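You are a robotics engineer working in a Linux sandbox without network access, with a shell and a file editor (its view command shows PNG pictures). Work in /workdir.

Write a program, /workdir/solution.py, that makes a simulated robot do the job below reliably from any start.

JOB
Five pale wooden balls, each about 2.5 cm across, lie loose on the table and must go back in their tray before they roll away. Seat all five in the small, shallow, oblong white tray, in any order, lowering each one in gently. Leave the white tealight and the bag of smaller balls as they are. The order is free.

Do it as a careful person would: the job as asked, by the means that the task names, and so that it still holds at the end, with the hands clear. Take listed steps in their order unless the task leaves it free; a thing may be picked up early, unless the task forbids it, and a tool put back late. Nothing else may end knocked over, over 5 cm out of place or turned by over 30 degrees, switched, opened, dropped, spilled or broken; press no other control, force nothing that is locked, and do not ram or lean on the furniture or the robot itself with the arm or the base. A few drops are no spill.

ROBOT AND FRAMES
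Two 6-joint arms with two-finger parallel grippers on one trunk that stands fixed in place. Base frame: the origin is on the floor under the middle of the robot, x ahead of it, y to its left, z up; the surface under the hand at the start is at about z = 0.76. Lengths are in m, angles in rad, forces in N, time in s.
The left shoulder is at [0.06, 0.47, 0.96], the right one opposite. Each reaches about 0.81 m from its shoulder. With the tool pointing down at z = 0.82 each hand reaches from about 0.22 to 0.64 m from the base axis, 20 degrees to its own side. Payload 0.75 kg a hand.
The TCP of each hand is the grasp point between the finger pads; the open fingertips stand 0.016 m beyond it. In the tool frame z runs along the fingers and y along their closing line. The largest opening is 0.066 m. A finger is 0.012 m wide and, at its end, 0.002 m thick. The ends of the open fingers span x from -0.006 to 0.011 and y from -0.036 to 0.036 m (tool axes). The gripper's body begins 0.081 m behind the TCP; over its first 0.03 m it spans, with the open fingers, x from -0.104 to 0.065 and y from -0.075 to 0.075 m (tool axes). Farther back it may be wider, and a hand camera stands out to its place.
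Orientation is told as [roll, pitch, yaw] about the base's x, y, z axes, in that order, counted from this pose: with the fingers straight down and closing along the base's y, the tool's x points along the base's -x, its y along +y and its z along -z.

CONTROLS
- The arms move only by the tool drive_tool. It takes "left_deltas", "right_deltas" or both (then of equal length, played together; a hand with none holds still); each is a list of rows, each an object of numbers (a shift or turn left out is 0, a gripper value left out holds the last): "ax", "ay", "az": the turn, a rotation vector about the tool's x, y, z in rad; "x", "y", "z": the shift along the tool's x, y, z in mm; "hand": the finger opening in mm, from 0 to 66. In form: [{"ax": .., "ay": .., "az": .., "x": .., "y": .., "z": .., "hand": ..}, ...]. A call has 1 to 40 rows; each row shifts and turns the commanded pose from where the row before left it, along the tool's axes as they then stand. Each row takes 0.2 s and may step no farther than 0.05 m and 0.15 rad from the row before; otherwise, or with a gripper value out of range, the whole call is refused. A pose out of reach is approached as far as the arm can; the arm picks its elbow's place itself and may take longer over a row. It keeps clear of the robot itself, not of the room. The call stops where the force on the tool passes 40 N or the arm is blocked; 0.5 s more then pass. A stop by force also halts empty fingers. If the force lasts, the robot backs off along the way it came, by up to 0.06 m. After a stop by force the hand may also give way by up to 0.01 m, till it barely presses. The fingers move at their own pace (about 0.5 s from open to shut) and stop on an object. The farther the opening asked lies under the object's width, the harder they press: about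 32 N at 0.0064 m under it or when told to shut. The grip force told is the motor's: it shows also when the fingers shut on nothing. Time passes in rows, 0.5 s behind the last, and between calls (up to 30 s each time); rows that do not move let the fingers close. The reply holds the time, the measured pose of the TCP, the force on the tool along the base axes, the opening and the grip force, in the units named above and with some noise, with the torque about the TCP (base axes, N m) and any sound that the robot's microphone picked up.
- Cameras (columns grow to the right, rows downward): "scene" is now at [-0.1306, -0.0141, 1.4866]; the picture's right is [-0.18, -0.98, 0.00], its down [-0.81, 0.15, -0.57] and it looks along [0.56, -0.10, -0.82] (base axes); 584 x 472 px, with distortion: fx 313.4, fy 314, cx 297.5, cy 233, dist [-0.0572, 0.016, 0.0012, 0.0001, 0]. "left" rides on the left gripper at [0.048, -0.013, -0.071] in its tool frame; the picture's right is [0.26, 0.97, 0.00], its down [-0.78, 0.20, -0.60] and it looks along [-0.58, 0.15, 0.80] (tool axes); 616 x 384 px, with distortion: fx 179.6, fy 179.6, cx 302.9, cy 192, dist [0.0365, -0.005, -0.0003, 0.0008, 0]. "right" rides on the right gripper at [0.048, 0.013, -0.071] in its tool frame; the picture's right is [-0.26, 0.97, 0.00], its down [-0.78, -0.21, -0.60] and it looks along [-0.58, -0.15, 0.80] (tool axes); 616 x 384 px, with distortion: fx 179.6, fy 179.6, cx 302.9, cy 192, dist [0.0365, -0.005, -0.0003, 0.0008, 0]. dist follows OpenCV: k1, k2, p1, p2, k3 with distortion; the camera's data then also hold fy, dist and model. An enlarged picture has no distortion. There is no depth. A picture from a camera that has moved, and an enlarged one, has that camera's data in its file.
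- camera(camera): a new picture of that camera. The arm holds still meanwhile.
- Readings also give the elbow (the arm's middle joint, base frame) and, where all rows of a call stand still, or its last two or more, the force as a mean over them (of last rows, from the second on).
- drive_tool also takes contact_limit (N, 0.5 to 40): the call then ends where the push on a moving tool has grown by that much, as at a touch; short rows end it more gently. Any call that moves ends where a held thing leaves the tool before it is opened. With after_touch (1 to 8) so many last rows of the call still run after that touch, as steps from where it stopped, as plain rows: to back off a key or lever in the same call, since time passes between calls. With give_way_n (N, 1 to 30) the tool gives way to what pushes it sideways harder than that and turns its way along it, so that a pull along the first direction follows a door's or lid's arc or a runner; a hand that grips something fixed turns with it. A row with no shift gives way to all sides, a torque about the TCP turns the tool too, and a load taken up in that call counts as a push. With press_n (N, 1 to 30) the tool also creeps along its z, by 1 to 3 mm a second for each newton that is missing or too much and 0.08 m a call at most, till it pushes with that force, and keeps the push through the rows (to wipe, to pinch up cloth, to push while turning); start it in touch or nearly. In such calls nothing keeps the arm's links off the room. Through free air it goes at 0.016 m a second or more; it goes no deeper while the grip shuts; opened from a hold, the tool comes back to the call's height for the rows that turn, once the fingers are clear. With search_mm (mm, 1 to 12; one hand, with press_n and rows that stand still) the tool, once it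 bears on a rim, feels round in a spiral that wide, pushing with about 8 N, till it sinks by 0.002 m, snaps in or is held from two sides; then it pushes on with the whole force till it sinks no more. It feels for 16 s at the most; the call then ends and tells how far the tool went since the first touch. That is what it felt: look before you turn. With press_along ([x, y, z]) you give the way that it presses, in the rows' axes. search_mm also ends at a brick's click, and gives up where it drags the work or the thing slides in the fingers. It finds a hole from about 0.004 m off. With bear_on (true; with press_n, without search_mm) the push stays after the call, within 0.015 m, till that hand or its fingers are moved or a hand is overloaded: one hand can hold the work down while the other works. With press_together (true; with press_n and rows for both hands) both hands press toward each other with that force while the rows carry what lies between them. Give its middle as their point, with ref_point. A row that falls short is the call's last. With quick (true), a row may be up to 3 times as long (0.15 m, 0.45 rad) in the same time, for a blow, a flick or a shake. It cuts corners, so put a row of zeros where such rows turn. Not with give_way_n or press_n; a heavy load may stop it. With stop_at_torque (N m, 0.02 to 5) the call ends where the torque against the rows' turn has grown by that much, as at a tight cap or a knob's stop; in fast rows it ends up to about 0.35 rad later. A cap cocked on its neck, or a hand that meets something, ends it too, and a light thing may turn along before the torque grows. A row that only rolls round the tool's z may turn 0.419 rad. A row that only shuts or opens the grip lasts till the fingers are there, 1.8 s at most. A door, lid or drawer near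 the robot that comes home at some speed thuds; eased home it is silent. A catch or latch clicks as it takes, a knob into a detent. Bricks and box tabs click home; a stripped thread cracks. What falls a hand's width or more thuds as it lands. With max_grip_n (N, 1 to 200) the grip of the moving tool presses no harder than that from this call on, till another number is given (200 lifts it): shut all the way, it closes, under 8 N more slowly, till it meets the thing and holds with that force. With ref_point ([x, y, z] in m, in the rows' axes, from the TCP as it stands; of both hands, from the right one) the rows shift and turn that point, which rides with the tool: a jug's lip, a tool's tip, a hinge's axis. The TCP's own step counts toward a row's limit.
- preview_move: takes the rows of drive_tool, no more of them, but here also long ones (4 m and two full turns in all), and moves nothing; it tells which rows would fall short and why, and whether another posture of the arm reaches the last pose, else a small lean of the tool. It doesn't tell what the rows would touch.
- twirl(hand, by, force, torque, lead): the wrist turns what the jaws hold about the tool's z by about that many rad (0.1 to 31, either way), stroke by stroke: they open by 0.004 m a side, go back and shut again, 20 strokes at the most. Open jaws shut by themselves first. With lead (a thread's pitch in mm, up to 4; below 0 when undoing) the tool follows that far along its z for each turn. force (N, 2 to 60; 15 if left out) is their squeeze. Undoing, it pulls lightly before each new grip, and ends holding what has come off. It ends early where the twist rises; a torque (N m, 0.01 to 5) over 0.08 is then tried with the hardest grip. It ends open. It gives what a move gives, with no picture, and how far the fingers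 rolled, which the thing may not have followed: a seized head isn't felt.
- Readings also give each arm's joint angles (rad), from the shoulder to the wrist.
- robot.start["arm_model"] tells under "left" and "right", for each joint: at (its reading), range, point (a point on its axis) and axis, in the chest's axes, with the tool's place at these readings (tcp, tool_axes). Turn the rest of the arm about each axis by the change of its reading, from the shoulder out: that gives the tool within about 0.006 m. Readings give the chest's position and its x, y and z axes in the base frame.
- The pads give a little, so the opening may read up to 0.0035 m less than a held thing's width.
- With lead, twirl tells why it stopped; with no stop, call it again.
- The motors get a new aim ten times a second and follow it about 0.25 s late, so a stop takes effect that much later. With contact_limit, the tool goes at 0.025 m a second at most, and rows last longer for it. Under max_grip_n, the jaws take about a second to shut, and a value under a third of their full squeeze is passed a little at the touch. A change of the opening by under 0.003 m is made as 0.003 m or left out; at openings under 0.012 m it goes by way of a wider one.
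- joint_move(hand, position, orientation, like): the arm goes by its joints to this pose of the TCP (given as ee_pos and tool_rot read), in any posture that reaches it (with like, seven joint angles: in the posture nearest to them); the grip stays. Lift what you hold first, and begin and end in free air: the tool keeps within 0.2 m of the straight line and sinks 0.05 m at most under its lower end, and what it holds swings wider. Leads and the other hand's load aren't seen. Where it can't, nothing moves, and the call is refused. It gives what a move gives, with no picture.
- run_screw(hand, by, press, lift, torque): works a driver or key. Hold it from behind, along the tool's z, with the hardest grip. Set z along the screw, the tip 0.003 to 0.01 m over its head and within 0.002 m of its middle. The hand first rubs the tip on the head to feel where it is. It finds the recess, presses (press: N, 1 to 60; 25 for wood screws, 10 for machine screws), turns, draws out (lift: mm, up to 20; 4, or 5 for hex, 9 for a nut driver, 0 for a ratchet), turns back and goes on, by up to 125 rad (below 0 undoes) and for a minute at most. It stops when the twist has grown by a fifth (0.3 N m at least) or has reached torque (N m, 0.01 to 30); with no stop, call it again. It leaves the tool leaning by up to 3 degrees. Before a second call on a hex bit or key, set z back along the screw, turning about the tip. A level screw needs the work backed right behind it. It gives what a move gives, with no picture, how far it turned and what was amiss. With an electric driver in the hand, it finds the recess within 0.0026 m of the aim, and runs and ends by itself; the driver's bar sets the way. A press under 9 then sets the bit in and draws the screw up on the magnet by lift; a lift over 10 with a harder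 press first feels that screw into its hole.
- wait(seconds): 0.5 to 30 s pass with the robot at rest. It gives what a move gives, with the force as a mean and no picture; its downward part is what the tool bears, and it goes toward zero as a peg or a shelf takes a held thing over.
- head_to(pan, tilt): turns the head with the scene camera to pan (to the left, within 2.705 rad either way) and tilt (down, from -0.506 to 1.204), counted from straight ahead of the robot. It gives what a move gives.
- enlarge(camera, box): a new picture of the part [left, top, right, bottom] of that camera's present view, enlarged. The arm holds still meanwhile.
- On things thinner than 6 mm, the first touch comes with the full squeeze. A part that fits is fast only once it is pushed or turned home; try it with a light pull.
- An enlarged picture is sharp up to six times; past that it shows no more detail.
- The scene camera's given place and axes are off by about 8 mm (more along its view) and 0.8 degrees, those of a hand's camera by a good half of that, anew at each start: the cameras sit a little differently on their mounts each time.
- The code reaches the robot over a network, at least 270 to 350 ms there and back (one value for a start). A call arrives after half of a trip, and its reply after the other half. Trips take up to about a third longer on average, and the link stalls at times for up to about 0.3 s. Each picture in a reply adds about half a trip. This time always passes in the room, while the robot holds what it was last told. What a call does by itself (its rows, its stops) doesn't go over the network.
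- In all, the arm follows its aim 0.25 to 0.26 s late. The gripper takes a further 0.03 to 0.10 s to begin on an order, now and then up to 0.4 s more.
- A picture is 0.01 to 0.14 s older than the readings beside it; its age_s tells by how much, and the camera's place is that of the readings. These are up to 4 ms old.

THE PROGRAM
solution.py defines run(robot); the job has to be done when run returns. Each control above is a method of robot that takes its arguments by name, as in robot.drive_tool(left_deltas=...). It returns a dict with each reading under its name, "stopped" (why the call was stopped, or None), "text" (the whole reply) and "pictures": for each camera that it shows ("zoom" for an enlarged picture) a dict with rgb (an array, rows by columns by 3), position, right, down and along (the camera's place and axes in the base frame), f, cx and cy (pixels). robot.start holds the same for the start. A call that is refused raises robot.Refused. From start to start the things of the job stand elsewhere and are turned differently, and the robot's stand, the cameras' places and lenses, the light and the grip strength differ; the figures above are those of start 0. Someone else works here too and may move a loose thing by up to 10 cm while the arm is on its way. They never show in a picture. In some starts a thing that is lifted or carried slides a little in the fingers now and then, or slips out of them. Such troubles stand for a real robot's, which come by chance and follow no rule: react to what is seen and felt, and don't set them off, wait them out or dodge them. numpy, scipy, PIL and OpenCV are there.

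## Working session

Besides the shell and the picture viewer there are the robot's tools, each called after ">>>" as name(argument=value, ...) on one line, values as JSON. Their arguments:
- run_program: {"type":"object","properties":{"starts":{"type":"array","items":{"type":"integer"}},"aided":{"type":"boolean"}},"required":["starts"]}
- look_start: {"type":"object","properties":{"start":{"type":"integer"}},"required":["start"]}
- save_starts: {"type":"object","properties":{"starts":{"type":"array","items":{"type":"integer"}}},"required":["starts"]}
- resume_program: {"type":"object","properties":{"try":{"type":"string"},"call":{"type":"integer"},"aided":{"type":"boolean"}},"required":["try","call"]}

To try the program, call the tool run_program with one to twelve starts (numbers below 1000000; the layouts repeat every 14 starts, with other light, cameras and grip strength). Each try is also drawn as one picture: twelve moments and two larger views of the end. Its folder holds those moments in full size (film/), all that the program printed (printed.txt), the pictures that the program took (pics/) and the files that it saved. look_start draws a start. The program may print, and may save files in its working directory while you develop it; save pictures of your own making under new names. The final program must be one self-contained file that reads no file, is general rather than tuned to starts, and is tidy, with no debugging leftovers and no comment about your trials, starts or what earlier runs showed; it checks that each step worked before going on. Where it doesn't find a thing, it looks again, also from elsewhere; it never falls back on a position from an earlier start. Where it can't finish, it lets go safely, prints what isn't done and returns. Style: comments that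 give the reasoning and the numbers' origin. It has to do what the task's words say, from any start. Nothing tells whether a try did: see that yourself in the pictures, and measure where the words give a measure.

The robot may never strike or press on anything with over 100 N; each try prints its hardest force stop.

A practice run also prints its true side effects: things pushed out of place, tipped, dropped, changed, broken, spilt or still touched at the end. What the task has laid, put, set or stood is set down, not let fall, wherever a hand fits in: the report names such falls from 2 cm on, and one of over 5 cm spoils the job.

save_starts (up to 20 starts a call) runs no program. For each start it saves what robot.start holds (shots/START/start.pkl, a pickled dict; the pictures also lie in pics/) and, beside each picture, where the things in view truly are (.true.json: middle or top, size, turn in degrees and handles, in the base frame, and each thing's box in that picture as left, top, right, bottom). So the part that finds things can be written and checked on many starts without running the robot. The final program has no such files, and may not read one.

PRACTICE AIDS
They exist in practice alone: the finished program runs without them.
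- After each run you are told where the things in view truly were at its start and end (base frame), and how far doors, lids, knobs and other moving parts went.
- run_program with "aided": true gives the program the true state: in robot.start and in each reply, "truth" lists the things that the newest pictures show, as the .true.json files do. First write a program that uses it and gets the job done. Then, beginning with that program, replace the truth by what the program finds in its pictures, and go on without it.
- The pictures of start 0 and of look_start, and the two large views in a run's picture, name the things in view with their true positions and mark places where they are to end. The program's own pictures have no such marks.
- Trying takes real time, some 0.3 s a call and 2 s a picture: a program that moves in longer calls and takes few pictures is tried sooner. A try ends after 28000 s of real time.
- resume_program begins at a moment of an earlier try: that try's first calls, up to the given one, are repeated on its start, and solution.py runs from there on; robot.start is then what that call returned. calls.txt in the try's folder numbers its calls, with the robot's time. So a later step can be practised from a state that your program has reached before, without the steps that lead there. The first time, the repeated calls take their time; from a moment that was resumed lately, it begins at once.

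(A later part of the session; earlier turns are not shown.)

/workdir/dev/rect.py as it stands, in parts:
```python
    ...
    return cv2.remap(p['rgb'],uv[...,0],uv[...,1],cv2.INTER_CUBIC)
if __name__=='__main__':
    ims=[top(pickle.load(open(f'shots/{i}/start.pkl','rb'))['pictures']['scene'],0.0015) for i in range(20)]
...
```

View /workdir/dev/t0.png

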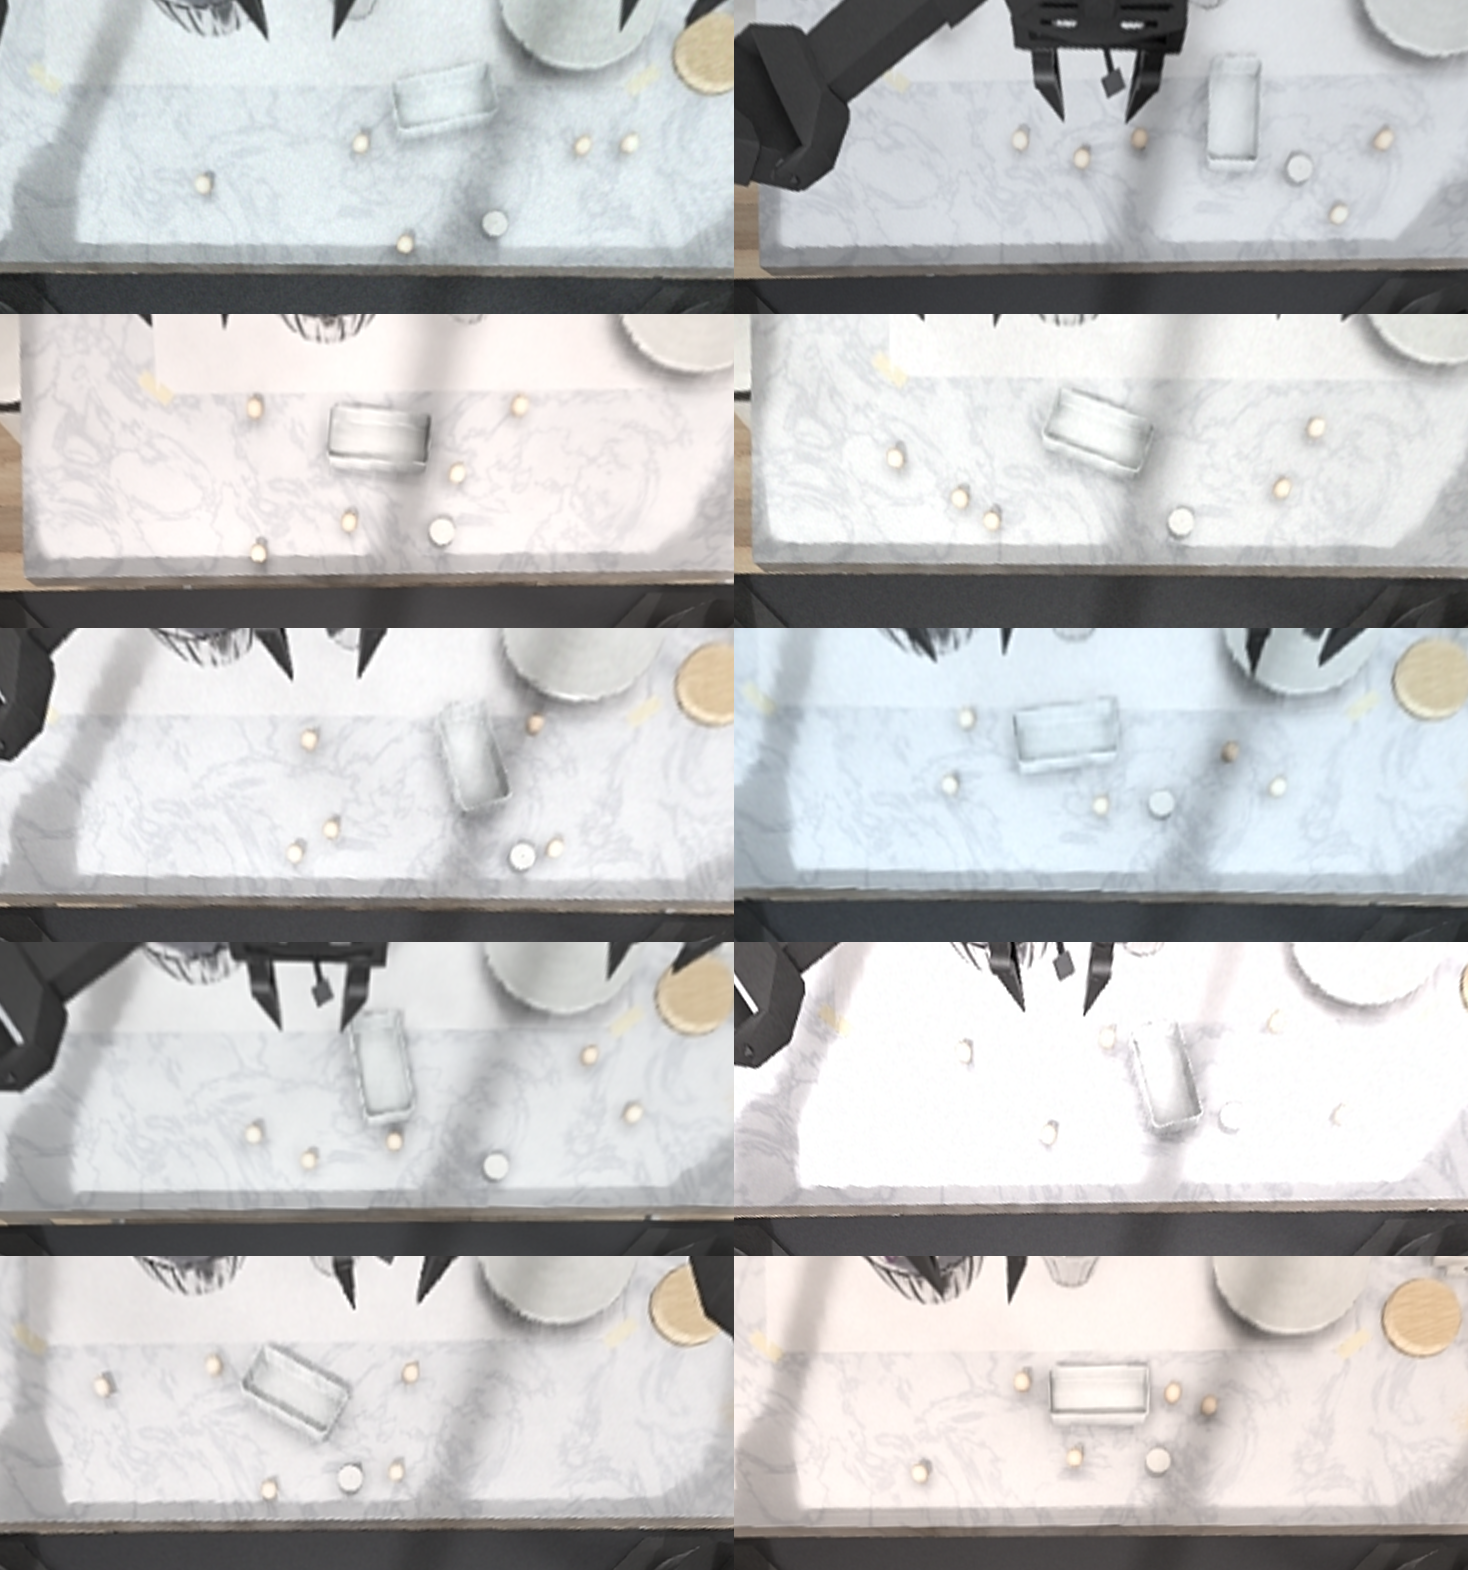

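View /workdir/dev/t10.png

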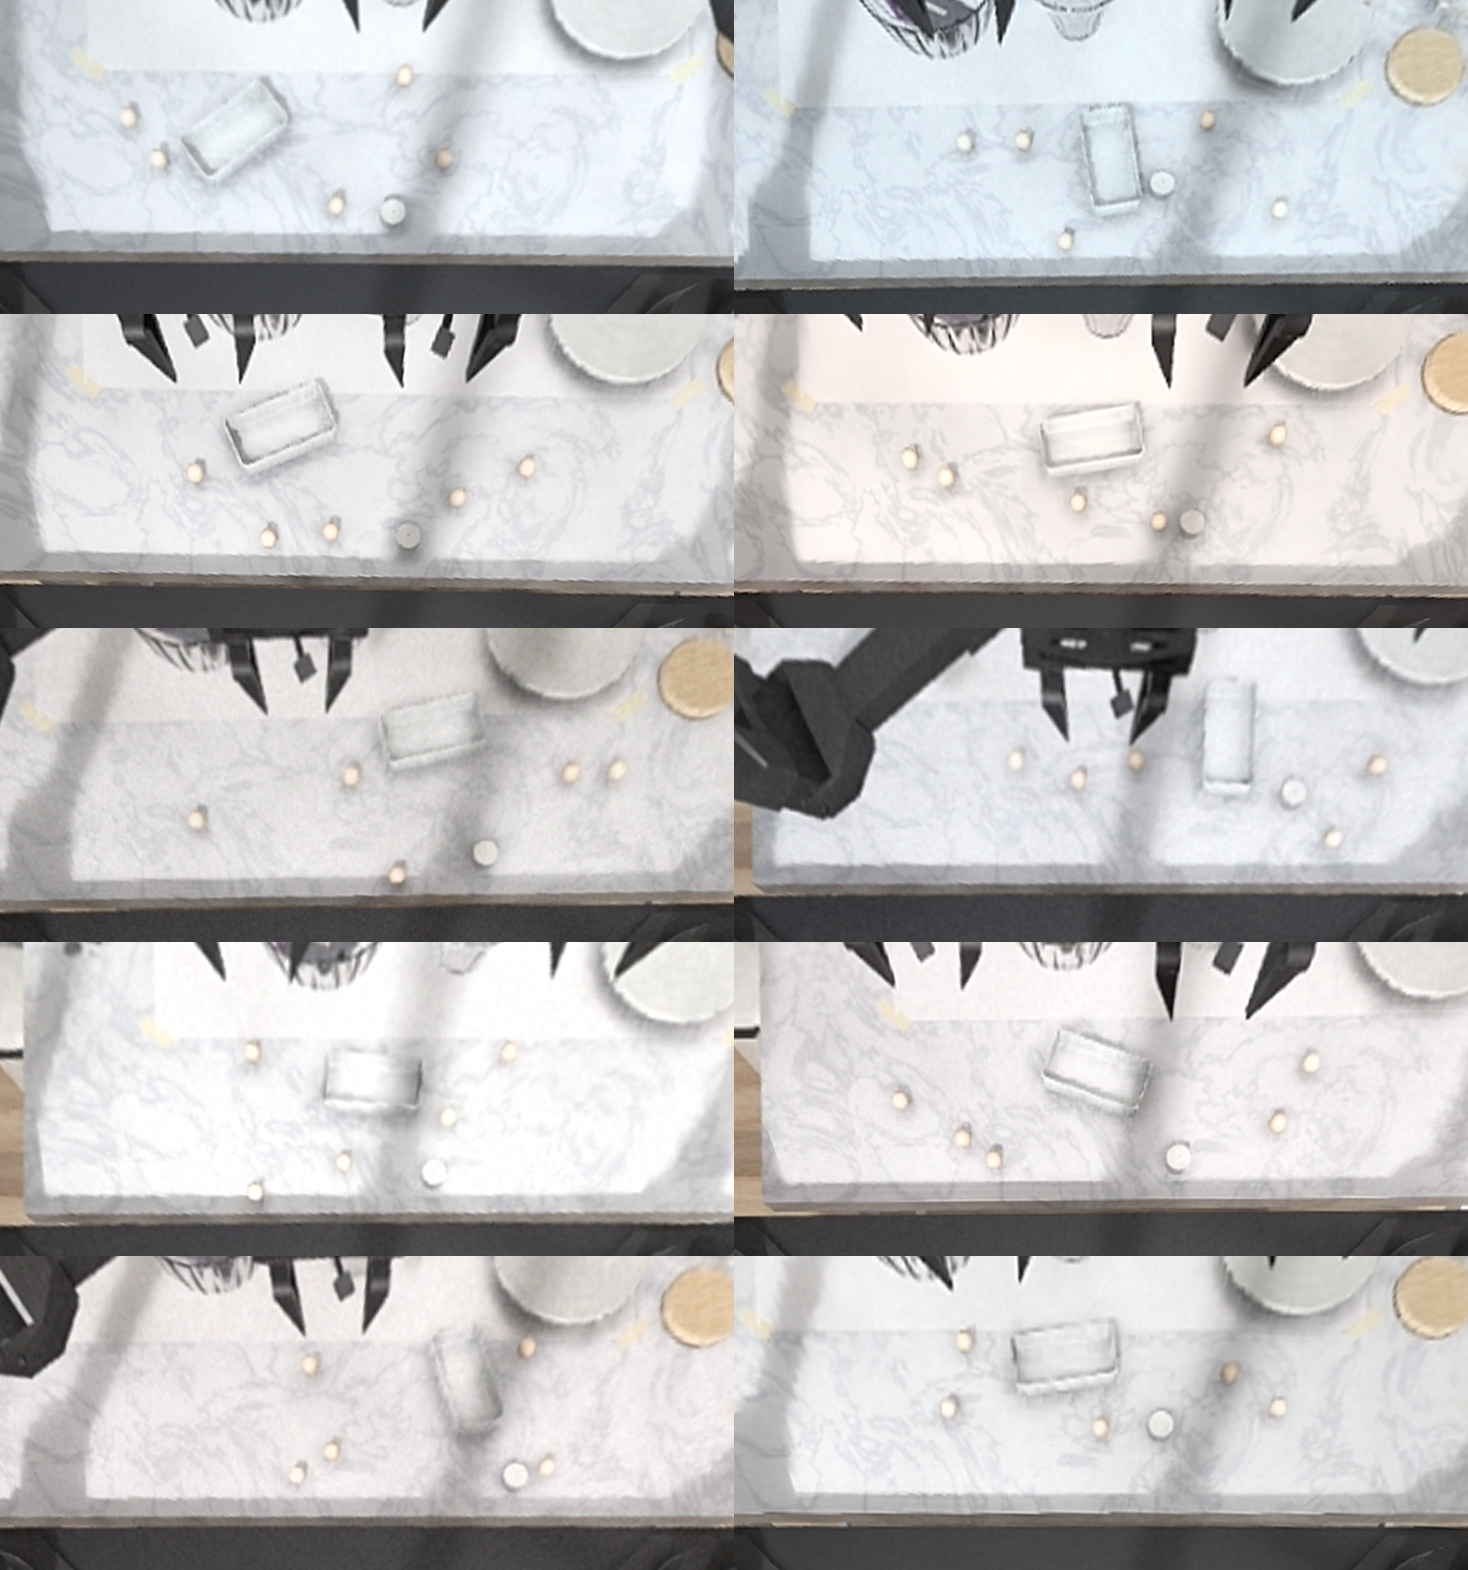

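```bash
cd /workdir; cat > solution.py <<'E'
import numpy as np, pickle
from scipy.spatial.transform import Rotation as Rot
R0=np.diag([-1.,1,-1])
LOG=[]
def pose(r,h): return np.array(r[h+'_ee_pos']), Rot.from_euler('xyz',r[h+'_tool_rot']).as_matrix()@R0
def rows(p,R,q,Q,step=0.03,turn=0.12,hand=None):
    rv=Rot.from_matrix(R.T@Q).as_rotvec()
    n=max(1,int(np.ceil(max(np.linalg.norm(q-p)/step,np.linalg.norm(rv)/turn))))
    out=[]
    for i in range(n):
        Ri=R@Rot.from_rotvec(rv*i/n).as_matrix()
        d=Ri.T@(q-p)/n*1000
        o=dict(x=d[0],y=d[1],z=d[2],ax=rv[0]/n,ay=rv[1]/n,az=rv[2]/n)
        if hand is not None:o['hand']=hand
        out.append({k:float(v) for k,v in o.items()})
    return out
def run(robot):
    r=robot.start; LOG.append(('start',{},r))
    def call(name,**k):
        nonlocal r
        x=getattr(robot,name)(**k); LOG.append((name,k,x))
        if 'right_ee_pos' in x: r=x
        print(name, {a:(b if 'deltas' not in a else len(b)) for a,b in k.items()}, 'pics',list(x.get('pictures',{})), x.get('clock'), x.get('right_ee_pos'),x.get('right_tool_rot'),x.get('right_wrist_force'),x.get('right_gripper_width'),x.get('stopped'))
        return x
    balls=[t['centre'] for t in r['truth'] if t['name']=='large wooden ball'] if isinstance(r['truth'],list) else None
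    print(type(r['truth']))
    x=call('enlarge',camera='scene',box=[200,150,420,290]); print(x['text']); print(x.keys())
    x=call('enlarge',camera='scene',box=[270,170,370,250])
    b=np.array(min(balls,key=lambda b:np.hypot(b[0]-.4,b[1]+.35)))
    x=call('drive_tool',right_deltas=[{}]*2); print(x['text'])
    call('drive_tool',right_deltas=[{}]*2)
    p,R=pose(r,'right')
    q=b+[0,0,0.10]; print('target',q)
    call('drive_tool',right_deltas=rows(p,R,q,R0))
    call('drive_tool',right_deltas=[{}]*2)
    call('drive_tool',right_deltas=[{}]*2)
    call('camera',camera='right')
    call('drive_tool',right_deltas=[{'hand':0}])
    call('camera',camera='right')
    call('drive_tool',right_deltas=[{'hand':25}])
    call('camera',camera='right')
    call('drive_tool',right_deltas=[{'hand':66}])
    for d in (2,2,2,2,-2,-2,-2,-2,5,-5):
        call('drive_tool',right_deltas=[{'y':d}])
    for d in (2,2,2,-2,-2,-2):
        call('drive_tool',right_deltas=[{'x':d}])
    call('drive_tool',right_deltas=[{'z':20}]*2)
    call('camera',camera='right')
    call('drive_tool',right_deltas=[{'z':20}])
    call('camera',camera='right')
    call('enlarge',camera='right',box=[203,92,403,292])
    call('enlarge',camera='scene',box=[330,150,430,230])
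    x=call('drive_tool',right_deltas=[{'z':4}]*14,contact_limit=8); print(x['text'])
    call('camera',camera='right')
    call('enlarge',camera='scene',box=[330,150,430,230])
    call('drive_tool',right_deltas=[{'z':-3}])
    call('drive_tool',right_deltas=[{'z':-3}])
    call('drive_tool',right_deltas=[{'z':-30}]*2)
    pickle.dump(LOG,open('log.pkl','wb'))
E
```

```text
(no output)
```

>>> run_program(starts=[0,7], aided=true)

```text
start 0: the program ran to its end; ended at 41 s after 41 calls; force stops 0; side effects: none; picture: runs/002_start0/film.png
truly, at the start (base frame, m): large wooden ball middle [0.405, -0.022, 0.772], turned 171.0 degrees; ball tray middle [0.467, -0.144, 0.772], turned 102.0 degrees; large wooden ball middle [0.342, 0.213, 0.772], turned -72.0 degrees; large wooden ball middle [0.404, -0.352, 0.772], turned 118.0 degrees; large wooden ball middle [0.407, -0.421, 0.772], turned 95.0 degrees; large wooden ball middle [0.255, -0.09, 0.772], turned 32.0 degrees; tealight middle [0.285, -0.223, 0.768], turned -90.0 degrees; turntable plate middle [0.628, -0.342, 0.782], turned to 0.0 degrees (shut 0.0, open 360.0); flared bowl middle [0.64, -0.01, 0.807], turned -90.0 degrees; round wooden plaque middle [0.55, -0.55, 0.766], turned -70.0 degrees; black can trigger middle [0.721, 0.113, 0.96], turned to -0.0 degrees (shut 0.0, open 17.0); ribbed bowl middle [0.638, 0.202, 0.804], turned -90.0 degrees; black spray paint can middle [0.726, 0.083, 0.874], turned -81.0 degrees; bag of wooden balls middle [0.646, 0.223, 0.776], its own corners [[0.58, 0.18, 0.774], [0.643, 0.145, 0.77], [0.707, 0.253, 0.802], [0.643, 0.289, 0.805]], 86% lying open
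truly, at the end (base frame, m): large wooden ball middle [0.405, -0.022, 0.772], turned 171.0 degrees; ball tray middle [0.467, -0.144, 0.772], turned 102.0 degrees; large wooden ball middle [0.342, 0.213, 0.772], turned -72.0 degrees; large wooden ball middle [0.404, -0.352, 0.772], turned 118.0 degrees; large wooden ball middle [0.407, -0.421, 0.772], turned 95.0 degrees; large wooden ball middle [0.255, -0.09, 0.772], turned 32.0 degrees; tealight middle [0.285, -0.223, 0.768], turned -90.0 degrees; turntable plate middle [0.628, -0.342, 0.782], turned to 0.0 degrees (shut 0.0, open 360.0); round wooden plaque middle [0.55, -0.55, 0.766], turned -70.0 degrees; flared bowl middle [0.64, -0.01, 0.807], turned -90.0 degrees; sanding block middle [0.545, -0.685, 0.775], turned -15.0 degrees; black can trigger middle [0.721, 0.113, 0.96], turned to -0.0 degrees (shut 0.0, open 17.0); ribbed bowl middle [0.638, 0.202, 0.804], turned -90.0 degrees; black spray paint can middle [0.726, 0.083, 0.874], turned -81.0 degrees; bag of wooden balls middle [0.646, 0.223, 0.776], its own corners [[0.58, 0.18, 0.774], [0.643, 0.145, 0.77], [0.707, 0.253, 0.802], [0.643, 0.289, 0.805]], 86% lying open; glue gun plug middle [0.75, -0.61, 0.801], turned -90.0 degrees
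truly, parts that move: turntable plate turns from 0 (shut) to 360 (open) degrees: 0 at the start, 0 to 0 on the way, 0 at the end; black can trigger turns from 0 (shut) to 17 (open) degrees: -0 at the start, -0 to -0 on the way, -0 at the end
6 [0.4015, -0.3511, 0.8716] [0.002, 0.002, -0.004] [-10.4, -1.8, -1.4] 0.0658 None
drive_tool {'right_deltas': 2} pics [] 30.9 [0.4073, -0.35, 0.8369] [0.007, -0.012, -0.003] [2.2, 1.5, 6.7] 0.0658 None
camera {'camera': 'right'} pics ['right'] None None None None None None
drive_tool {'right_deltas': 1} pics [] 32.3 [0.4081, -0.35, 0.8165] [0.007, -0.012, -0.003] [3.7, 0.8, 5.9] 0.0658 None
camera {'camera': 'right'} pics ['right'] None None None None None None
enlarge {'camera': 'right', 'box': [203, 92, 403, 292]} pics ['zoom'] None None None None None None
enlarge {'camera': 'scene', 'box': [330, 150, 430, 230]} pics ['zoom'] None None None None None None
drive_tool {'right_deltas': 14, 'contact_limit': 8} pics [] 36.9 [0.4079, -0.3503, 0.7756] [0.005, -0.011, -0.007] [0.8, 0.8, 2.6] 0.0658 stopped in row 13 (right hand): the force on the tool changed by as much as was asked; the commanded pose now lies on the row's line, as far along as the tool got
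clock: 36.9
left_ee_pos: [0.3515, 0.0447, 1.008]
left_tool_rot: [0.014, 0.009, 0.0]
left_wrist_force: [0.2, 0.5, 1.0]
left_ft_torque: [0.0, 0.01, 0.0]
left_gripper_width: 0.0661
left_grip_force: 0.0
left_joint angles: [0.97, 0.613, 0.0, 0.836, 0.0, 1.709, 0.969]
left_elbow: [0.1851, 0.2878, 1.171]
right_ee_pos: [0.4079, -0.3503, 0.7756]
right_tool_rot: [0.005, -0.011, -0.007]
right_wrist_force: [0.8, 0.8, 2.6]
right_ft_torque: [-0.14, -0.25, -0.07]
right_gripper_width: 0.0658
right_grip_force: 0.0
right_joint angles: [0.33, 0.422, 0.0, 2.04, 0.003, 0.667, 0.333]
right_elbow: [0.2278, -0.4118, 1.2088]
right joints allow a turn about the tool's z of: [2.618, -3.316]
chest position: [0.0001, 0.0002, 0.9599]
chest axes: [[1.0, 0.0, 0.0002], [0.0, 1.0, -0.0001], [-0.0002, 0.0001, 1.0]]
head pan, tilt: [-0.182, 0.967]
stopped in row 13 (right hand): the force on the tool changed by as much as was asked; the commanded pose now lies on the row's line, as far along as the tool got
camera {'camera': 'right'} pics ['right'] None None None None None None
enlarge {'camera': 'scene', 'box': [330, 150, 430, 230]} pics ['zoom'] None None None None None None
drive_tool {'right_deltas': 1} pics [] 38.8 [0.4073, -0.3503, 0.7759] [0.004, -0.008, -0.004] [2.8, -0.1, -4.1] 0.0658 None
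drive_tool {'right_deltas': 1} pics [] 39.7 [0.4059, -0.351, 0.7758] [0.002, -0.002, -0.003] [7.1, 2.6, -5.9] 0.0658 None
drive_tool {'right_deltas': 2} pics [] 41.0 [0.4023, -0.3523, 0.8306] [-0.004, 0.013, -0.003] [-1.0, -1.3, -9.2] 0.0658 None

start 7: the program ran to its end; ended at 42 s after 41 calls; force stops 0; side effects: none; picture: runs/002_start7/film.png
truly, at the start (base frame, m): large wooden ball middle [0.471, -0.053, 0.772], turned 105.0 degrees; ball tray middle [0.409, -0.139, 0.772], turned 14.0 degrees; large wooden ball middle [0.452, 0.164, 0.772], turned -38.0 degrees; large wooden ball middle [0.492, -0.307, 0.772], turned 54.0 degrees; large wooden ball middle [0.352, -0.405, 0.772], turned -42.0 degrees; large wooden ball middle [0.327, 0.037, 0.772], turned 47.0 degrees; tealight middle [0.349, -0.24, 0.768], turned -90.0 degrees; ribbed bowl middle [0.638, 0.102, 0.804], turned -90.0 degrees; flared bowl middle [0.64, -0.11, 0.807], turned -90.0 degrees; turntable plate middle [0.628, -0.442, 0.782], turned to 0.0 degrees (shut 0.0, open 360.0); bag of wooden balls middle [0.646, 0.122, 0.776], its own corners [[0.58, 0.08, 0.774], [0.643, 0.045, 0.77], [0.707, 0.153, 0.802], [0.643, 0.189, 0.805]], 86% lying open; black can trigger middle [0.721, 0.013, 0.96], turned to -0.0 degrees (shut 0.0, open 17.0); black spray paint can middle [0.726, -0.018, 0.874], turned -81.0 degrees; round wooden plaque middle [0.55, -0.65, 0.766], turned -70.0 degrees
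truly, at the end (base frame, m): large wooden ball middle [0.471, -0.053, 0.772], turned 105.0 degrees; ball tray middle [0.409, -0.139, 0.772], turned 14.0 degrees; large wooden ball middle [0.452, 0.164, 0.772], turned -38.0 degrees; large wooden ball middle [0.492, -0.307, 0.772], turned 54.0 degrees; large wooden ball middle [0.352, -0.405, 0.772], turned -42.0 degrees; large wooden ball middle [0.327, 0.037, 0.772], turned 47.0 degrees; tealight middle [0.349, -0.24, 0.768], turned -90.0 degrees; turntable plate middle [0.628, -0.442, 0.782], turned to 0.0 degrees (shut 0.0, open 360.0); round wooden plaque middle [0.55, -0.65, 0.766], turned -70.0 degrees; ribbed bowl middle [0.638, 0.102, 0.804], turned -90.0 degrees; flared bowl middle [0.64, -0.11, 0.807], turned -90.0 degrees; bag of wooden balls middle [0.646, 0.122, 0.776], its own corners [[0.58, 0.08, 0.774], [0.643, 0.045, 0.77], [0.707, 0.153, 0.802], [0.643, 0.189, 0.805]], 86% lying open; black can trigger middle [0.721, 0.013, 0.96], turned to -0.0 degrees (shut 0.0, open 17.0); black spray paint can middle [0.726, -0.018, 0.874], turned -81.0 degrees; sanding block middle [0.545, -0.785, 0.775], turned -15.0 degrees; outlet switch middle [0.672, -0.711, 0.798], turned to 14.0 degrees (shut -14.0, open 14.0)
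truly, parts that move: turntable plate turns from 0 (shut) to 360 (open) degrees: 0 at the start, 0 to 0 on the way, 0 at the end; black can trigger turns from 0 (shut) to 17 (open) degrees: -0 at the start, -0 to -0 on the way, -0 at the end; outlet switch turns from -14 (shut) to 14 (open) degrees: 14 at the start, 14 to 14 on the way, 14 at the end
[0.3491, -0.4037, 0.872] [0.002, 0.003, -0.002] [-9.2, -0.9, -0.6] 0.0659 None
drive_tool {'right_deltas': 2} pics [] 31.4 [0.3556, -0.4028, 0.8387] [0.005, -0.014, -0.002] [3.0, 0.1, 6.8] 0.0659 None
camera {'camera': 'right'} pics ['right'] None None None None None None
drive_tool {'right_deltas': 1} pics [] 33.0 [0.356, -0.4027, 0.8182] [0.005, -0.014, -0.002] [2.7, 1.0, 6.6] 0.0659 None
camera {'camera': 'right'} pics ['right'] None None None None None None
enlarge {'camera': 'right', 'box': [203, 92, 403, 292]} pics ['zoom'] None None None None None None
enlarge {'camera': 'scene', 'box': [330, 150, 430, 230]} pics ['zoom'] None None None None None None
drive_tool {'right_deltas': 14, 'contact_limit': 8} pics [] 37.8 [0.3576, -0.4027, 0.7763] [0.007, -0.016, 0.005] [-2.9, -1.4, 1.7] 0.0659 stopped in row 13 (right hand): the force on the tool changed by as much as was asked; the commanded pose now lies on the row's line, as far along as the tool got
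clock: 37.8
left_ee_pos: [0.354, 0.0132, 0.9659]
left_tool_rot: [0.011, 0.01, 0.0]
left_wrist_force: [9.5, -15.4, 5.5]
left_ft_torque: [0.31, 0.28, 0.01]
left_gripper_width: 0.0659
left_grip_force: 0.0
left_joint angles: [0.998, 0.747, 0.0, 0.737, 0.003, 1.674, 0.997]
left_elbow: [0.194, 0.262, 1.14]
right_ee_pos: [0.3576, -0.4027, 0.7763]
right_tool_rot: [0.007, -0.016, 0.005]
right_wrist_force: [-2.9, -1.4, 1.7]
right_ft_torque: [0.24, -0.34, 0.16]
right_gripper_width: 0.0659
right_grip_force: 0.1
right_joint angles: [0.22, 0.291, 0.0, 2.293, 0.007, 0.543, 0.208]
right_elbow: [0.1999, -0.4389, 1.2299]
right joints allow a turn about the tool's z of: [2.793, -3.142]
chest position: [-0.0, -0.0003, 0.9599]
chest axes: [[1.0, 0.0, 0.0001], [0.0, 1.0, -0.0001], [-0.0001, 0.0001, 1.0]]
head pan, tilt: [-0.318, 0.983]
stopped in row 13 (right hand): the force on the tool changed by as much as was asked; the commanded pose now lies on the row's line, as far along as the tool got
camera {'camera': 'right'} pics ['right'] None None None None None None
enlarge {'camera': 'scene', 'box': [330, 150, 430, 230]} pics ['zoom'] None None None None None None
drive_tool {'right_deltas': 1} pics [] 39.8 [0.356, -0.4031, 0.7764] [0.006, -0.007, 0.002] [-0.2, -0.3, -5.4] 0.0659 None
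drive_tool {'right_deltas': 1} pics [] 40.8 [0.3539, -0.4035, 0.7764] [0.004, 0.004, 0.002] [4.0, 0.7, -10.0] 0.0659 None
drive_tool {'right_deltas': 2} pics [] 42.0 [0.3508, -0.4041, 0.8331] [0.002, 0.012, 0.002] [-1.2, -0.4, -10.3] 0.0659 None
```

```bash
cd /workdir; ls runs/002_start0 runs/002_start0/pics; cut -c1-260 runs/002_start0/printed.txt | head -90; cat runs/002_start0/calls.txt | head -8 | cut -c1-200
```

```text
runs/002_start0:
calls.txt
film
film.png
log.pkl
pics
printed.txt
solution.py

runs/002_start0/pics:
000_left.json
000_left.png
000_right.json
000_right.png
000_scene.json
000_scene.png
001_zoom.json
001_zoom.png
002_zoom.json
002_zoom.png
009_right.json
009_right.png
011_right.json
011_right.png
014_right.json
014_right.png
036_right.json
036_right.png
038_right.json
038_right.png
039_zoom.json
039_zoom.png
041_zoom.json
041_zoom.png
043_right.json
043_right.png
044_zoom.json
044_zoom.png
<class 'list'>
enlarge {'camera': 'scene', 'box': [200, 150, 420, 290]} pics ['zoom'] None None None None None None
2.62 times; it has an f, cx and cy of its own
dict_keys(['stopped', 'text', '2.62 times; it has an f, cx and cy of its own', 'truth', 'pictures'])
enlarge {'camera': 'scene', 'box': [270, 170, 370, 250]} pics ['zoom'] None None None None None None
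drive_tool {'right_deltas': 2} pics [] 2.0 [0.3734, -0.3237, 0.9978] [-0.003, 0.009, 0.002] [1.2, -0.4, 1.4] 0.0661 None
clock: 2.0
left_ee_pos: [0.3516, 0.0445, 1.0079]
left_tool_rot: [0.014, 0.007, 0.0]
left_wrist_force: [0.2, 1.2, -1.0]
left_mean force: [0.0, 0.64, -0.69]
left_ft_torque: [-0.08, -0.06, 0.01]
left_gripper_width: 0.0661
left_grip_force: 0.0
left_joint angles: [0.97, 0.613, 0.0, 0.836, 0.0, 1.709, 0.969]
left_elbow: [0.1849, 0.2871, 1.171]
right_ee_pos: [0.3734, -0.3237, 0.9978]
right_tool_rot: [-0.003, 0.009, 0.002]
right_wrist_force: [1.2, -0.4, 1.4]
right_mean force: [0.98, -0.46, 0.52]
right_ft_torque: [0.05, 0.15, 0.02]
right_gripper_width: 0.0661
right_grip_force: 0.1
right_joint angles: [0.436, -0.016, 0.0, 1.799, 0.0, 1.368, 0.435]
right_elbow: [0.1099, -0.447, 1.2611]
right joints allow a turn about the tool's z of: [2.618, -3.491]
chest position: [0.0002, 0.0001, 0.9599]
chest axes: [[1.0, 0.0, 0.0], [0.0, 1.0, 0.0], [0.0, 0.0, 1.0]]
head pan, tilt: [-0.182, 0.967]
drive_tool {'right_deltas': 2} pics [] 3.2 [0.3734, -0.3236, 0.9978] [-0.003, 0.009, 0.002] [2.1, -0.2, 1.0] 0.0661 None
target [ 0.404 -0.352  0.872]
drive_tool {'right_deltas': 5} pics [] 5.0 [0.4075, -0.3503, 0.8802] [0.007, -0.012, 0.004] [1.2, 1.2, 5.6] 0.0661 None
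drive_tool {'right_deltas': 2} pics [] 6.2 [0.4074, -0.3506, 0.8783] [0.007, -0.012, 0.004] [0.3, 1.5, 6.4] 0.0661 None
drive_tool {'right_deltas': 2} pics [] 7.4 [0.4073, -0.3507, 0.878] [0.007, -0.012, 0.004] [-0.2, 1.3, 5.9] 0.0661 None
camera {'camera': 'right'} pics ['right'] None None None None None None
drive_tool {'right_deltas': 1} pics [] 9.5 [0.4067, -0.3513, 0.8766] [0.003, -0.009, -0.002] [-5.4, -1.7, 1.2] 0.0 None
camera {'camera': 'right'} pics ['right'] None None None None None None
drive_tool {'right_deltas': 1} pics [] 11.6 [0.4067, -0.3513, 0.8765] [0.003, -0.007, -0.002] [0.9, 0.2, -0.1] 0.0249 None
camera {'camera': 'right'} pics ['right'] None None None None None None
drive_tool {'right_deltas': 1} pics [] 13.7 [0.4067, -0.3513, 0.8765] [0.003, -0.009, -0.002] [-0.8, -0.5, 0.1] 0.0658 None
drive_tool {'right_deltas': 1} pics [] 14.7 [0.4071, -0.35, 0.8766] [0.005, -0.011, -0.002] [3.7, 0.2, 4.9] 0.0658 None
drive_tool {'right_deltas': 1} pics [] 15.7 [0.4063, -0.3485, 0.8766] [0.005, -0.011, -0.002] [0.8, 0.2, 4.8] 0.0658 None
drive_tool {'right_deltas': 1} pics [] 16.7 [0.4055, -0.346, 0.8763] [0.005, -0.009, -0.002] [-1.9, -1.4, 4.6] 0.0658 None
drive_tool {'right_deltas': 1} pics [] 17.7 [0.4047, -0.3445, 0.876] [0.005, -0.009, -0.002] [-4.0, -2.4, 3.9] 0.0658 None
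drive_tool {'right_deltas': 1} pics [] 18.7 [0.4047, -0.3445, 0.8759] [0.005, -0.009, -0.002] [-0.2, 0.7, 2.8] 0.0658 None
drive_tool {'right_deltas': 1} pics [] 19.7 [0.4051, -0.3465, 0.8758] [0.005, -0.009, -0.002] [4.7, 2.1, 4.3] 0.0658 None
drive_tool {'right_deltas': 1} pics [] 20.7 [0.4053, -0.3483, 0.8753] [0.005, -0.007, -0.002] [5.6, 2.8, 4.2] 0.0658 None
drive_tool {'right_deltas': 1} pics [] 21.7 [0.4054, -0.3505, 0.8746] [0.003, -0.007, -0.002] [4.7, 2.8, 3.9] 0.0658 None
drive_tool {'right_deltas': 1} pics [] 22.7 [0.4043, -0.3477, 0.8744] [0.003, -0.005, -0.002] [-1.5, -1.0, 1.9] 0.0658 None
drive_tool {'right_deltas': 1} pics [] 23.7 [0.4049, -0.3499, 0.8745] [0.003, -0.005, -0.002] [2.4, 1.5, 2.8] 0.0658 None
drive_tool {'right_deltas': 1} pics [] 24.7 [0.4038, -0.3508, 0.8732] [0.003, -0.003, -0.002] [6.1, 2.3, 2.6] 0.0658 None
drive_tool {'right_deltas': 1} pics [] 25.7 [0.4019, -0.3519, 0.8714] [0.002, 0.002, -0.001] [8.4, 2.1, 0.7] 0.0658 None
drive_tool {'right_deltas': 1} pics [] 26.7 [0.4001, -0.3516, 0.8705] [0.0, 0.005, -0.004] [10.3, 3.2, 0.0] 0.0658 None
drive_tool {'right_deltas': 1} pics [] 27.7 [0.3994, -0.3516, 0.8701] [0.0, 0.007, -0.003] [0.5, -0.4, -0.7] 0.0658 None
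drive_tool {'right_deltas': 1} pics [] 28.7 [0.3995, -0.3516, 0.8702] [0.0, 0.007, -0.003] [-4.1, -1.6, -1.9] 0.0658 None
drive_tool {'right_deltas': 1} pics [] 29.6 [0.4015, -0.3511, 0.8716] [0.002, 0.002, -0.004] [-10.4, -1.8, -1.4] 0.0658 None
drive_tool {'right_deltas': 2} pics [] 30.9 [0.4073, -0.35, 0.8369] [0.007, -0.012, -0.003] [2.2, 1.5, 6.7] 0.0658 None
camera {'camera': 'right'} pics ['right'] None None None None None None
drive_tool {'right_deltas': 1} pics [] 32.3 [0.4081, -0.35, 0.8165] [0.007, -0.012, -0.003] [3.7, 0.8, 5.9] 0.0658 None
camera {'camera': 'right'} pics ['right'] None None None None None None
enlarge {'camera': 'right', 'box': [203, 92, 403, 292]} pics ['zoom'] None None None None None None
enlarge {'camera': 'scene', 'box': [330, 150, 430, 230]} pics ['zoom'] None None None None None None
drive_tool {'right_deltas': 14, 'contact_limit': 8} pics [] 36.9 [0.4079, -0.3503, 0.7756] [0.005, -0.011, -0.007] [0.8, 0.8, 2.6] 0.0658 stopped in row 13 (right hand): the force on the tool changed by as much as was asked; the commanded pose now lies on the 
clock: 36.9
left_ee_pos: [0.3515, 0.0447, 1.008]
left_tool_rot: [0.014, 0.009, 0.0]
left_wrist_force: [0.2, 0.5, 1.0]
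left_ft_torque: [0.0, 0.01, 0.0]
left_gripper_width: 0.0661
left_grip_force: 0.0
left_joint angles: [0.97, 0.613, 0.0, 0.836, 0.0, 1.709, 0.969]
left_elbow: [0.1851, 0.2878, 1.171]
right_ee_pos: [0.4079, -0.3503, 0.7756]
right_tool_rot: [0.005, -0.011, -0.007]
right_wrist_force: [0.8, 0.8, 2.6]
right_ft_torque: [-0.14, -0.25, -0.07]
right_gripper_width: 0.0658
right_grip_force: 0.0
right_joint angles: [0.33, 0.422, 0.0, 2.04, 0.003, 0.667, 0.333]
right_elbow: [0.2278, -0.4118, 1.2088]
right joints allow a turn about the tool's z of: [2.618, -3.316]
chest position: [0.0001, 0.0002, 0.9599]
chest axes: [[1.0, 0.0, 0.0002], [0.0, 1.0, -0.0001], [-0.0002, 0.0001, 1.0]]
head pan, tilt: [-0.182, 0.967]
stopped in row 13 (right hand): the force on the tool changed by as much as was asked; the commanded pose now lies on the row's line, as far along as the tool got
camera {'camera': 'right'} pics ['right'] None None None None None None
enlarge {'camera': 'scene', 'box': [330, 150, 430, 230]} pics ['zoom'] None None None None None None
drive_tool {'right_deltas': 1} pics [] 38.8 [0.4073, -0.3503, 0.7759] [0.004, -0.008, -0.004] [2.8, -0.1, -4.1] 0.0658 None
drive_tool {'right_deltas': 1} pics [] 39.7 [0.4059, -0.351, 0.7758] [0.002, -0.002, -0.003] [7.1, 2.6, -5.9] 0.0658 None
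drive_tool {'right_deltas': 2} pics [] 41.0 [0.4023, -0.3523, 0.8306] [-0.004, 0.013, -0.003] [-1.0, -1.3, -9.2] 0.0658 None
1 0.2 s enlarge
2 0.6 s enlarge
3 2.0 s drive_tool
4 3.2 s drive_tool
5 5.0 s drive_tool
6 6.2 s drive_tool
7 7.4 s drive_tool
8 7.8 s camera
```

```bash
cd /workdir; cat > dev/mont.py <<'E'
import sys,cv2,numpy as np
def mont(files,out,cols=3,W=616):
    ims=[]
    for f in files:
        a=cv2.imread(f) if isinstance(f,str) else f
        a=cv2.resize(a,(W,int(a.shape[0]*W/a.shape[1])),interpolation=cv2.INTER_AREA if a.shape[1]>W else cv2.INTER_CUBIC)
        if isinstance(f,str): cv2.putText(a,f.split('/')[-1][:-4],(4,14),0,0.5,(0,0,255),1)
        ims.append(a)
    rows=[]
    for i in range(0,len(ims),cols):
        r=ims[i:i+cols];H=max(a.shape[0] for a in r)
        c=np.zeros((H,W*cols,3),np.uint8)
        for j,a in enumerate(r): c[:a.shape[0],j*W:(j+1)*W]=a
        rows.append(c)
    cv2.imwrite(out,np.vstack(rows))
if __name__=='__main__':
    mont(sys.argv[4:],sys.argv[1],int(sys.argv[2]),int(sys.argv[3]))
E
python3 dev/mont.py dev/a.png 3 560 runs/002_start0/pics/{001,002,009,011,014,036,038,039,043}*.png; python3 dev/mont.py dev/b.png 3 560 runs/002_start7/pics/{001,002,009,011,014,036,038,039,043}*.png; cat runs/002_start0/pics/{001,039}_zoom.json; python3 -c "
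import cv2
for n in ('001','002','039','041'): print(cv2.imread(f'runs/002_start0/pics/{n}_zoom.png').shape)"
```

```text
{"position": [-0.1306, -0.0141, 1.4866], "right": [-0.1813, -0.9834, 0.0], "down": [-0.8092, 0.1491, -0.5684], "along": [0.5589, -0.103, -0.8228], "f": 822.3, "cx": 258.4, "cy": 272.2, "age_s": 0.053}{"position": [0.359, -0.3373, 0.8873], "right": [0.2595, 0.9657, 0.0099], "down": [0.7673, -0.2124, 0.605], "along": [0.5864, -0.1494, -0.7961], "f": 349.4, "cx": 308.0, "cy": 192.3, "age_s": 0.035}(475, 584, 3)
(475, 584, 3)
(385, 616, 3)
(475, 584, 3)[ WARN:0@0.070] global loadsave.cpp:275 findDecoder imread_('runs/002_start7/pics/038*.png'): can't open/read file: check file path/integrity
Traceback (most recent call last):
  File "/workdir/dev/mont.py", line 17, in <module>
    mont(sys.argv[4:],sys.argv[1],int(sys.argv[2]),int(sys.argv[3]))
    ~~~~^^^^^^^^^^^^^^^^^^^^^^^^^^^^^^^^^^^^^^^^^^^^^^^^^^^^^^^^^^^^
  File "/workdir/dev/mont.py", line 6, in mont
    a=cv2.resize(a,(W,int(a.shape[0]*W/a.shape[1])),interpolation=cv2.INTER_AREA if a.shape[1]>W else cv2.INTER_CUBIC)
                          ^^^^^^^
AttributeError: 'NoneType' object has no attribute 'shape'
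```

View /workdir/dev/a.png

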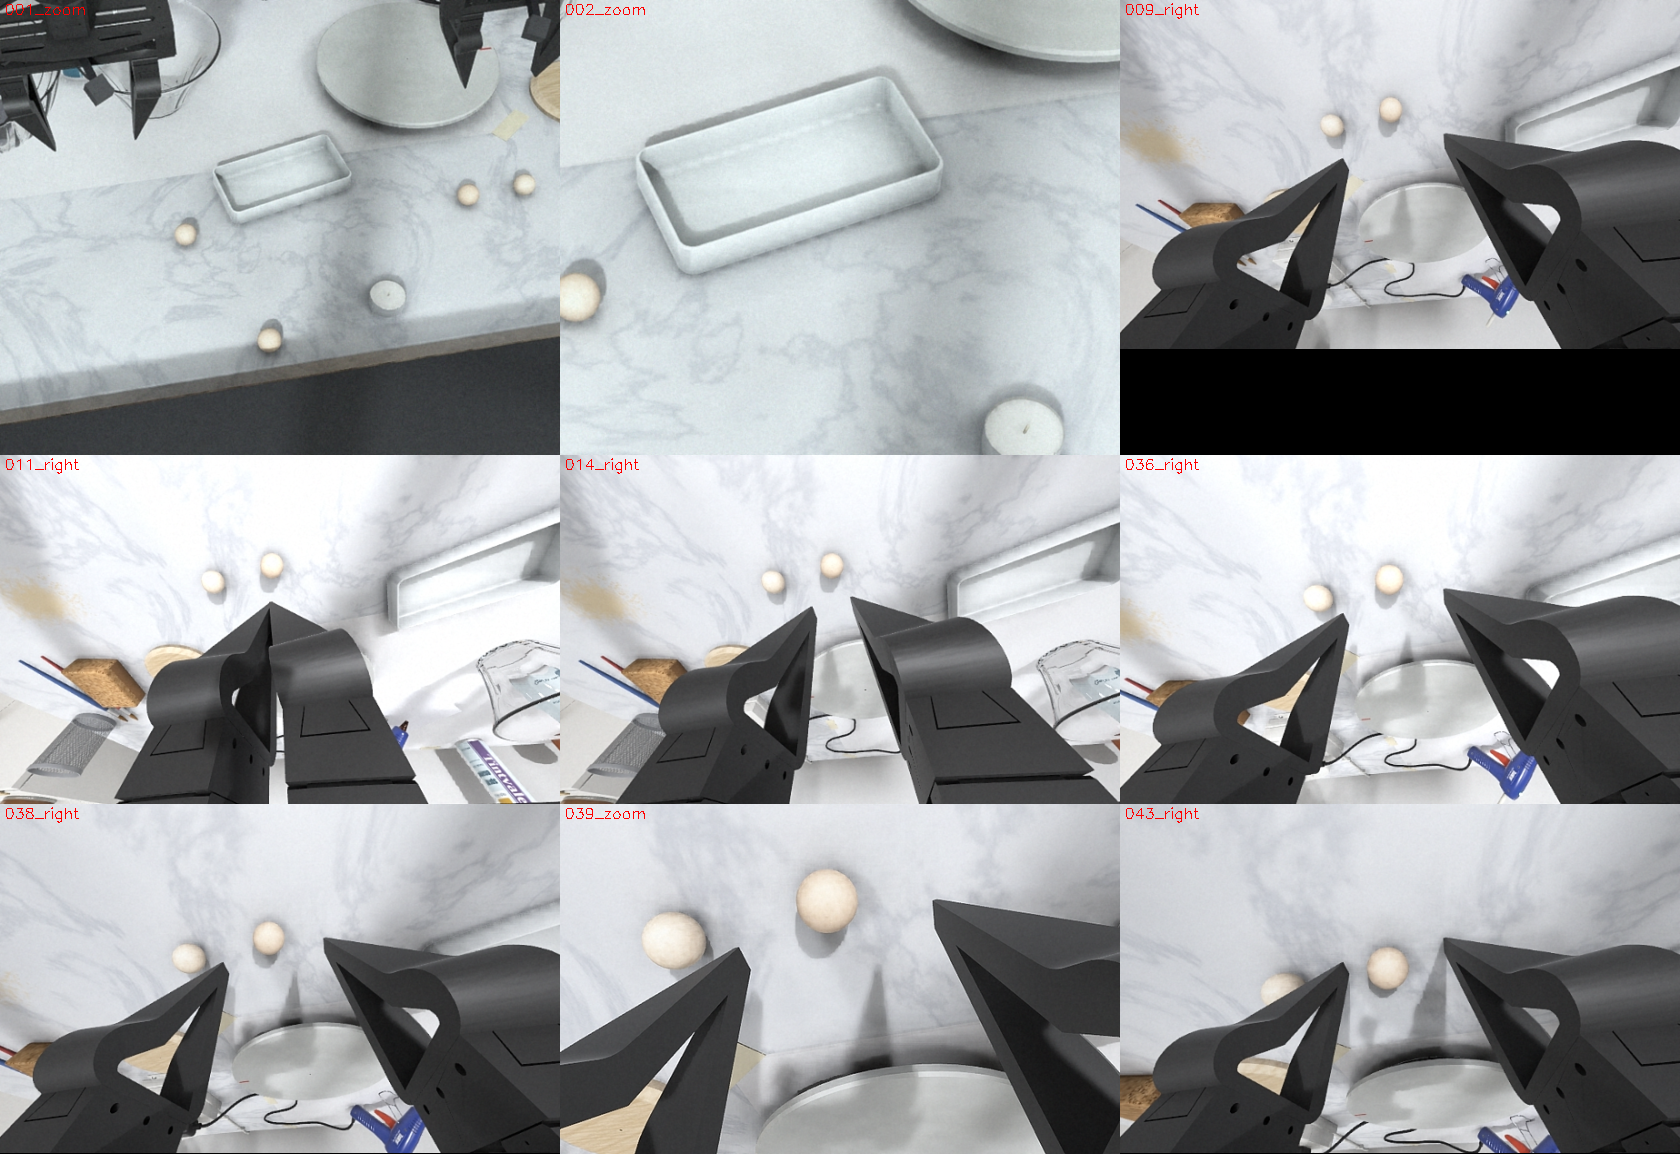

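View /workdir/dev/b.png

```text
The path /workdir/dev/b.png does not exist. Please provide a valid path.
```

```bash
cd /workdir; ls runs/002_start7/pics/*.png | xargs -n1 basename | tr '\n' ' '; python3 dev/mont.py dev/b.png 3 560 $(ls runs/002_start7/pics/*.png | tail -n +4 | sed -n '1,4p;7,11p')
```

```text
000_left.png 000_right.png 000_scene.png 001_zoom.png 002_zoom.png 009_right.png 011_right.png 014_right.png 036_right.png 039_right.png 040_zoom.png 041_zoom.png 043_right.png 045_zoom.png 
```

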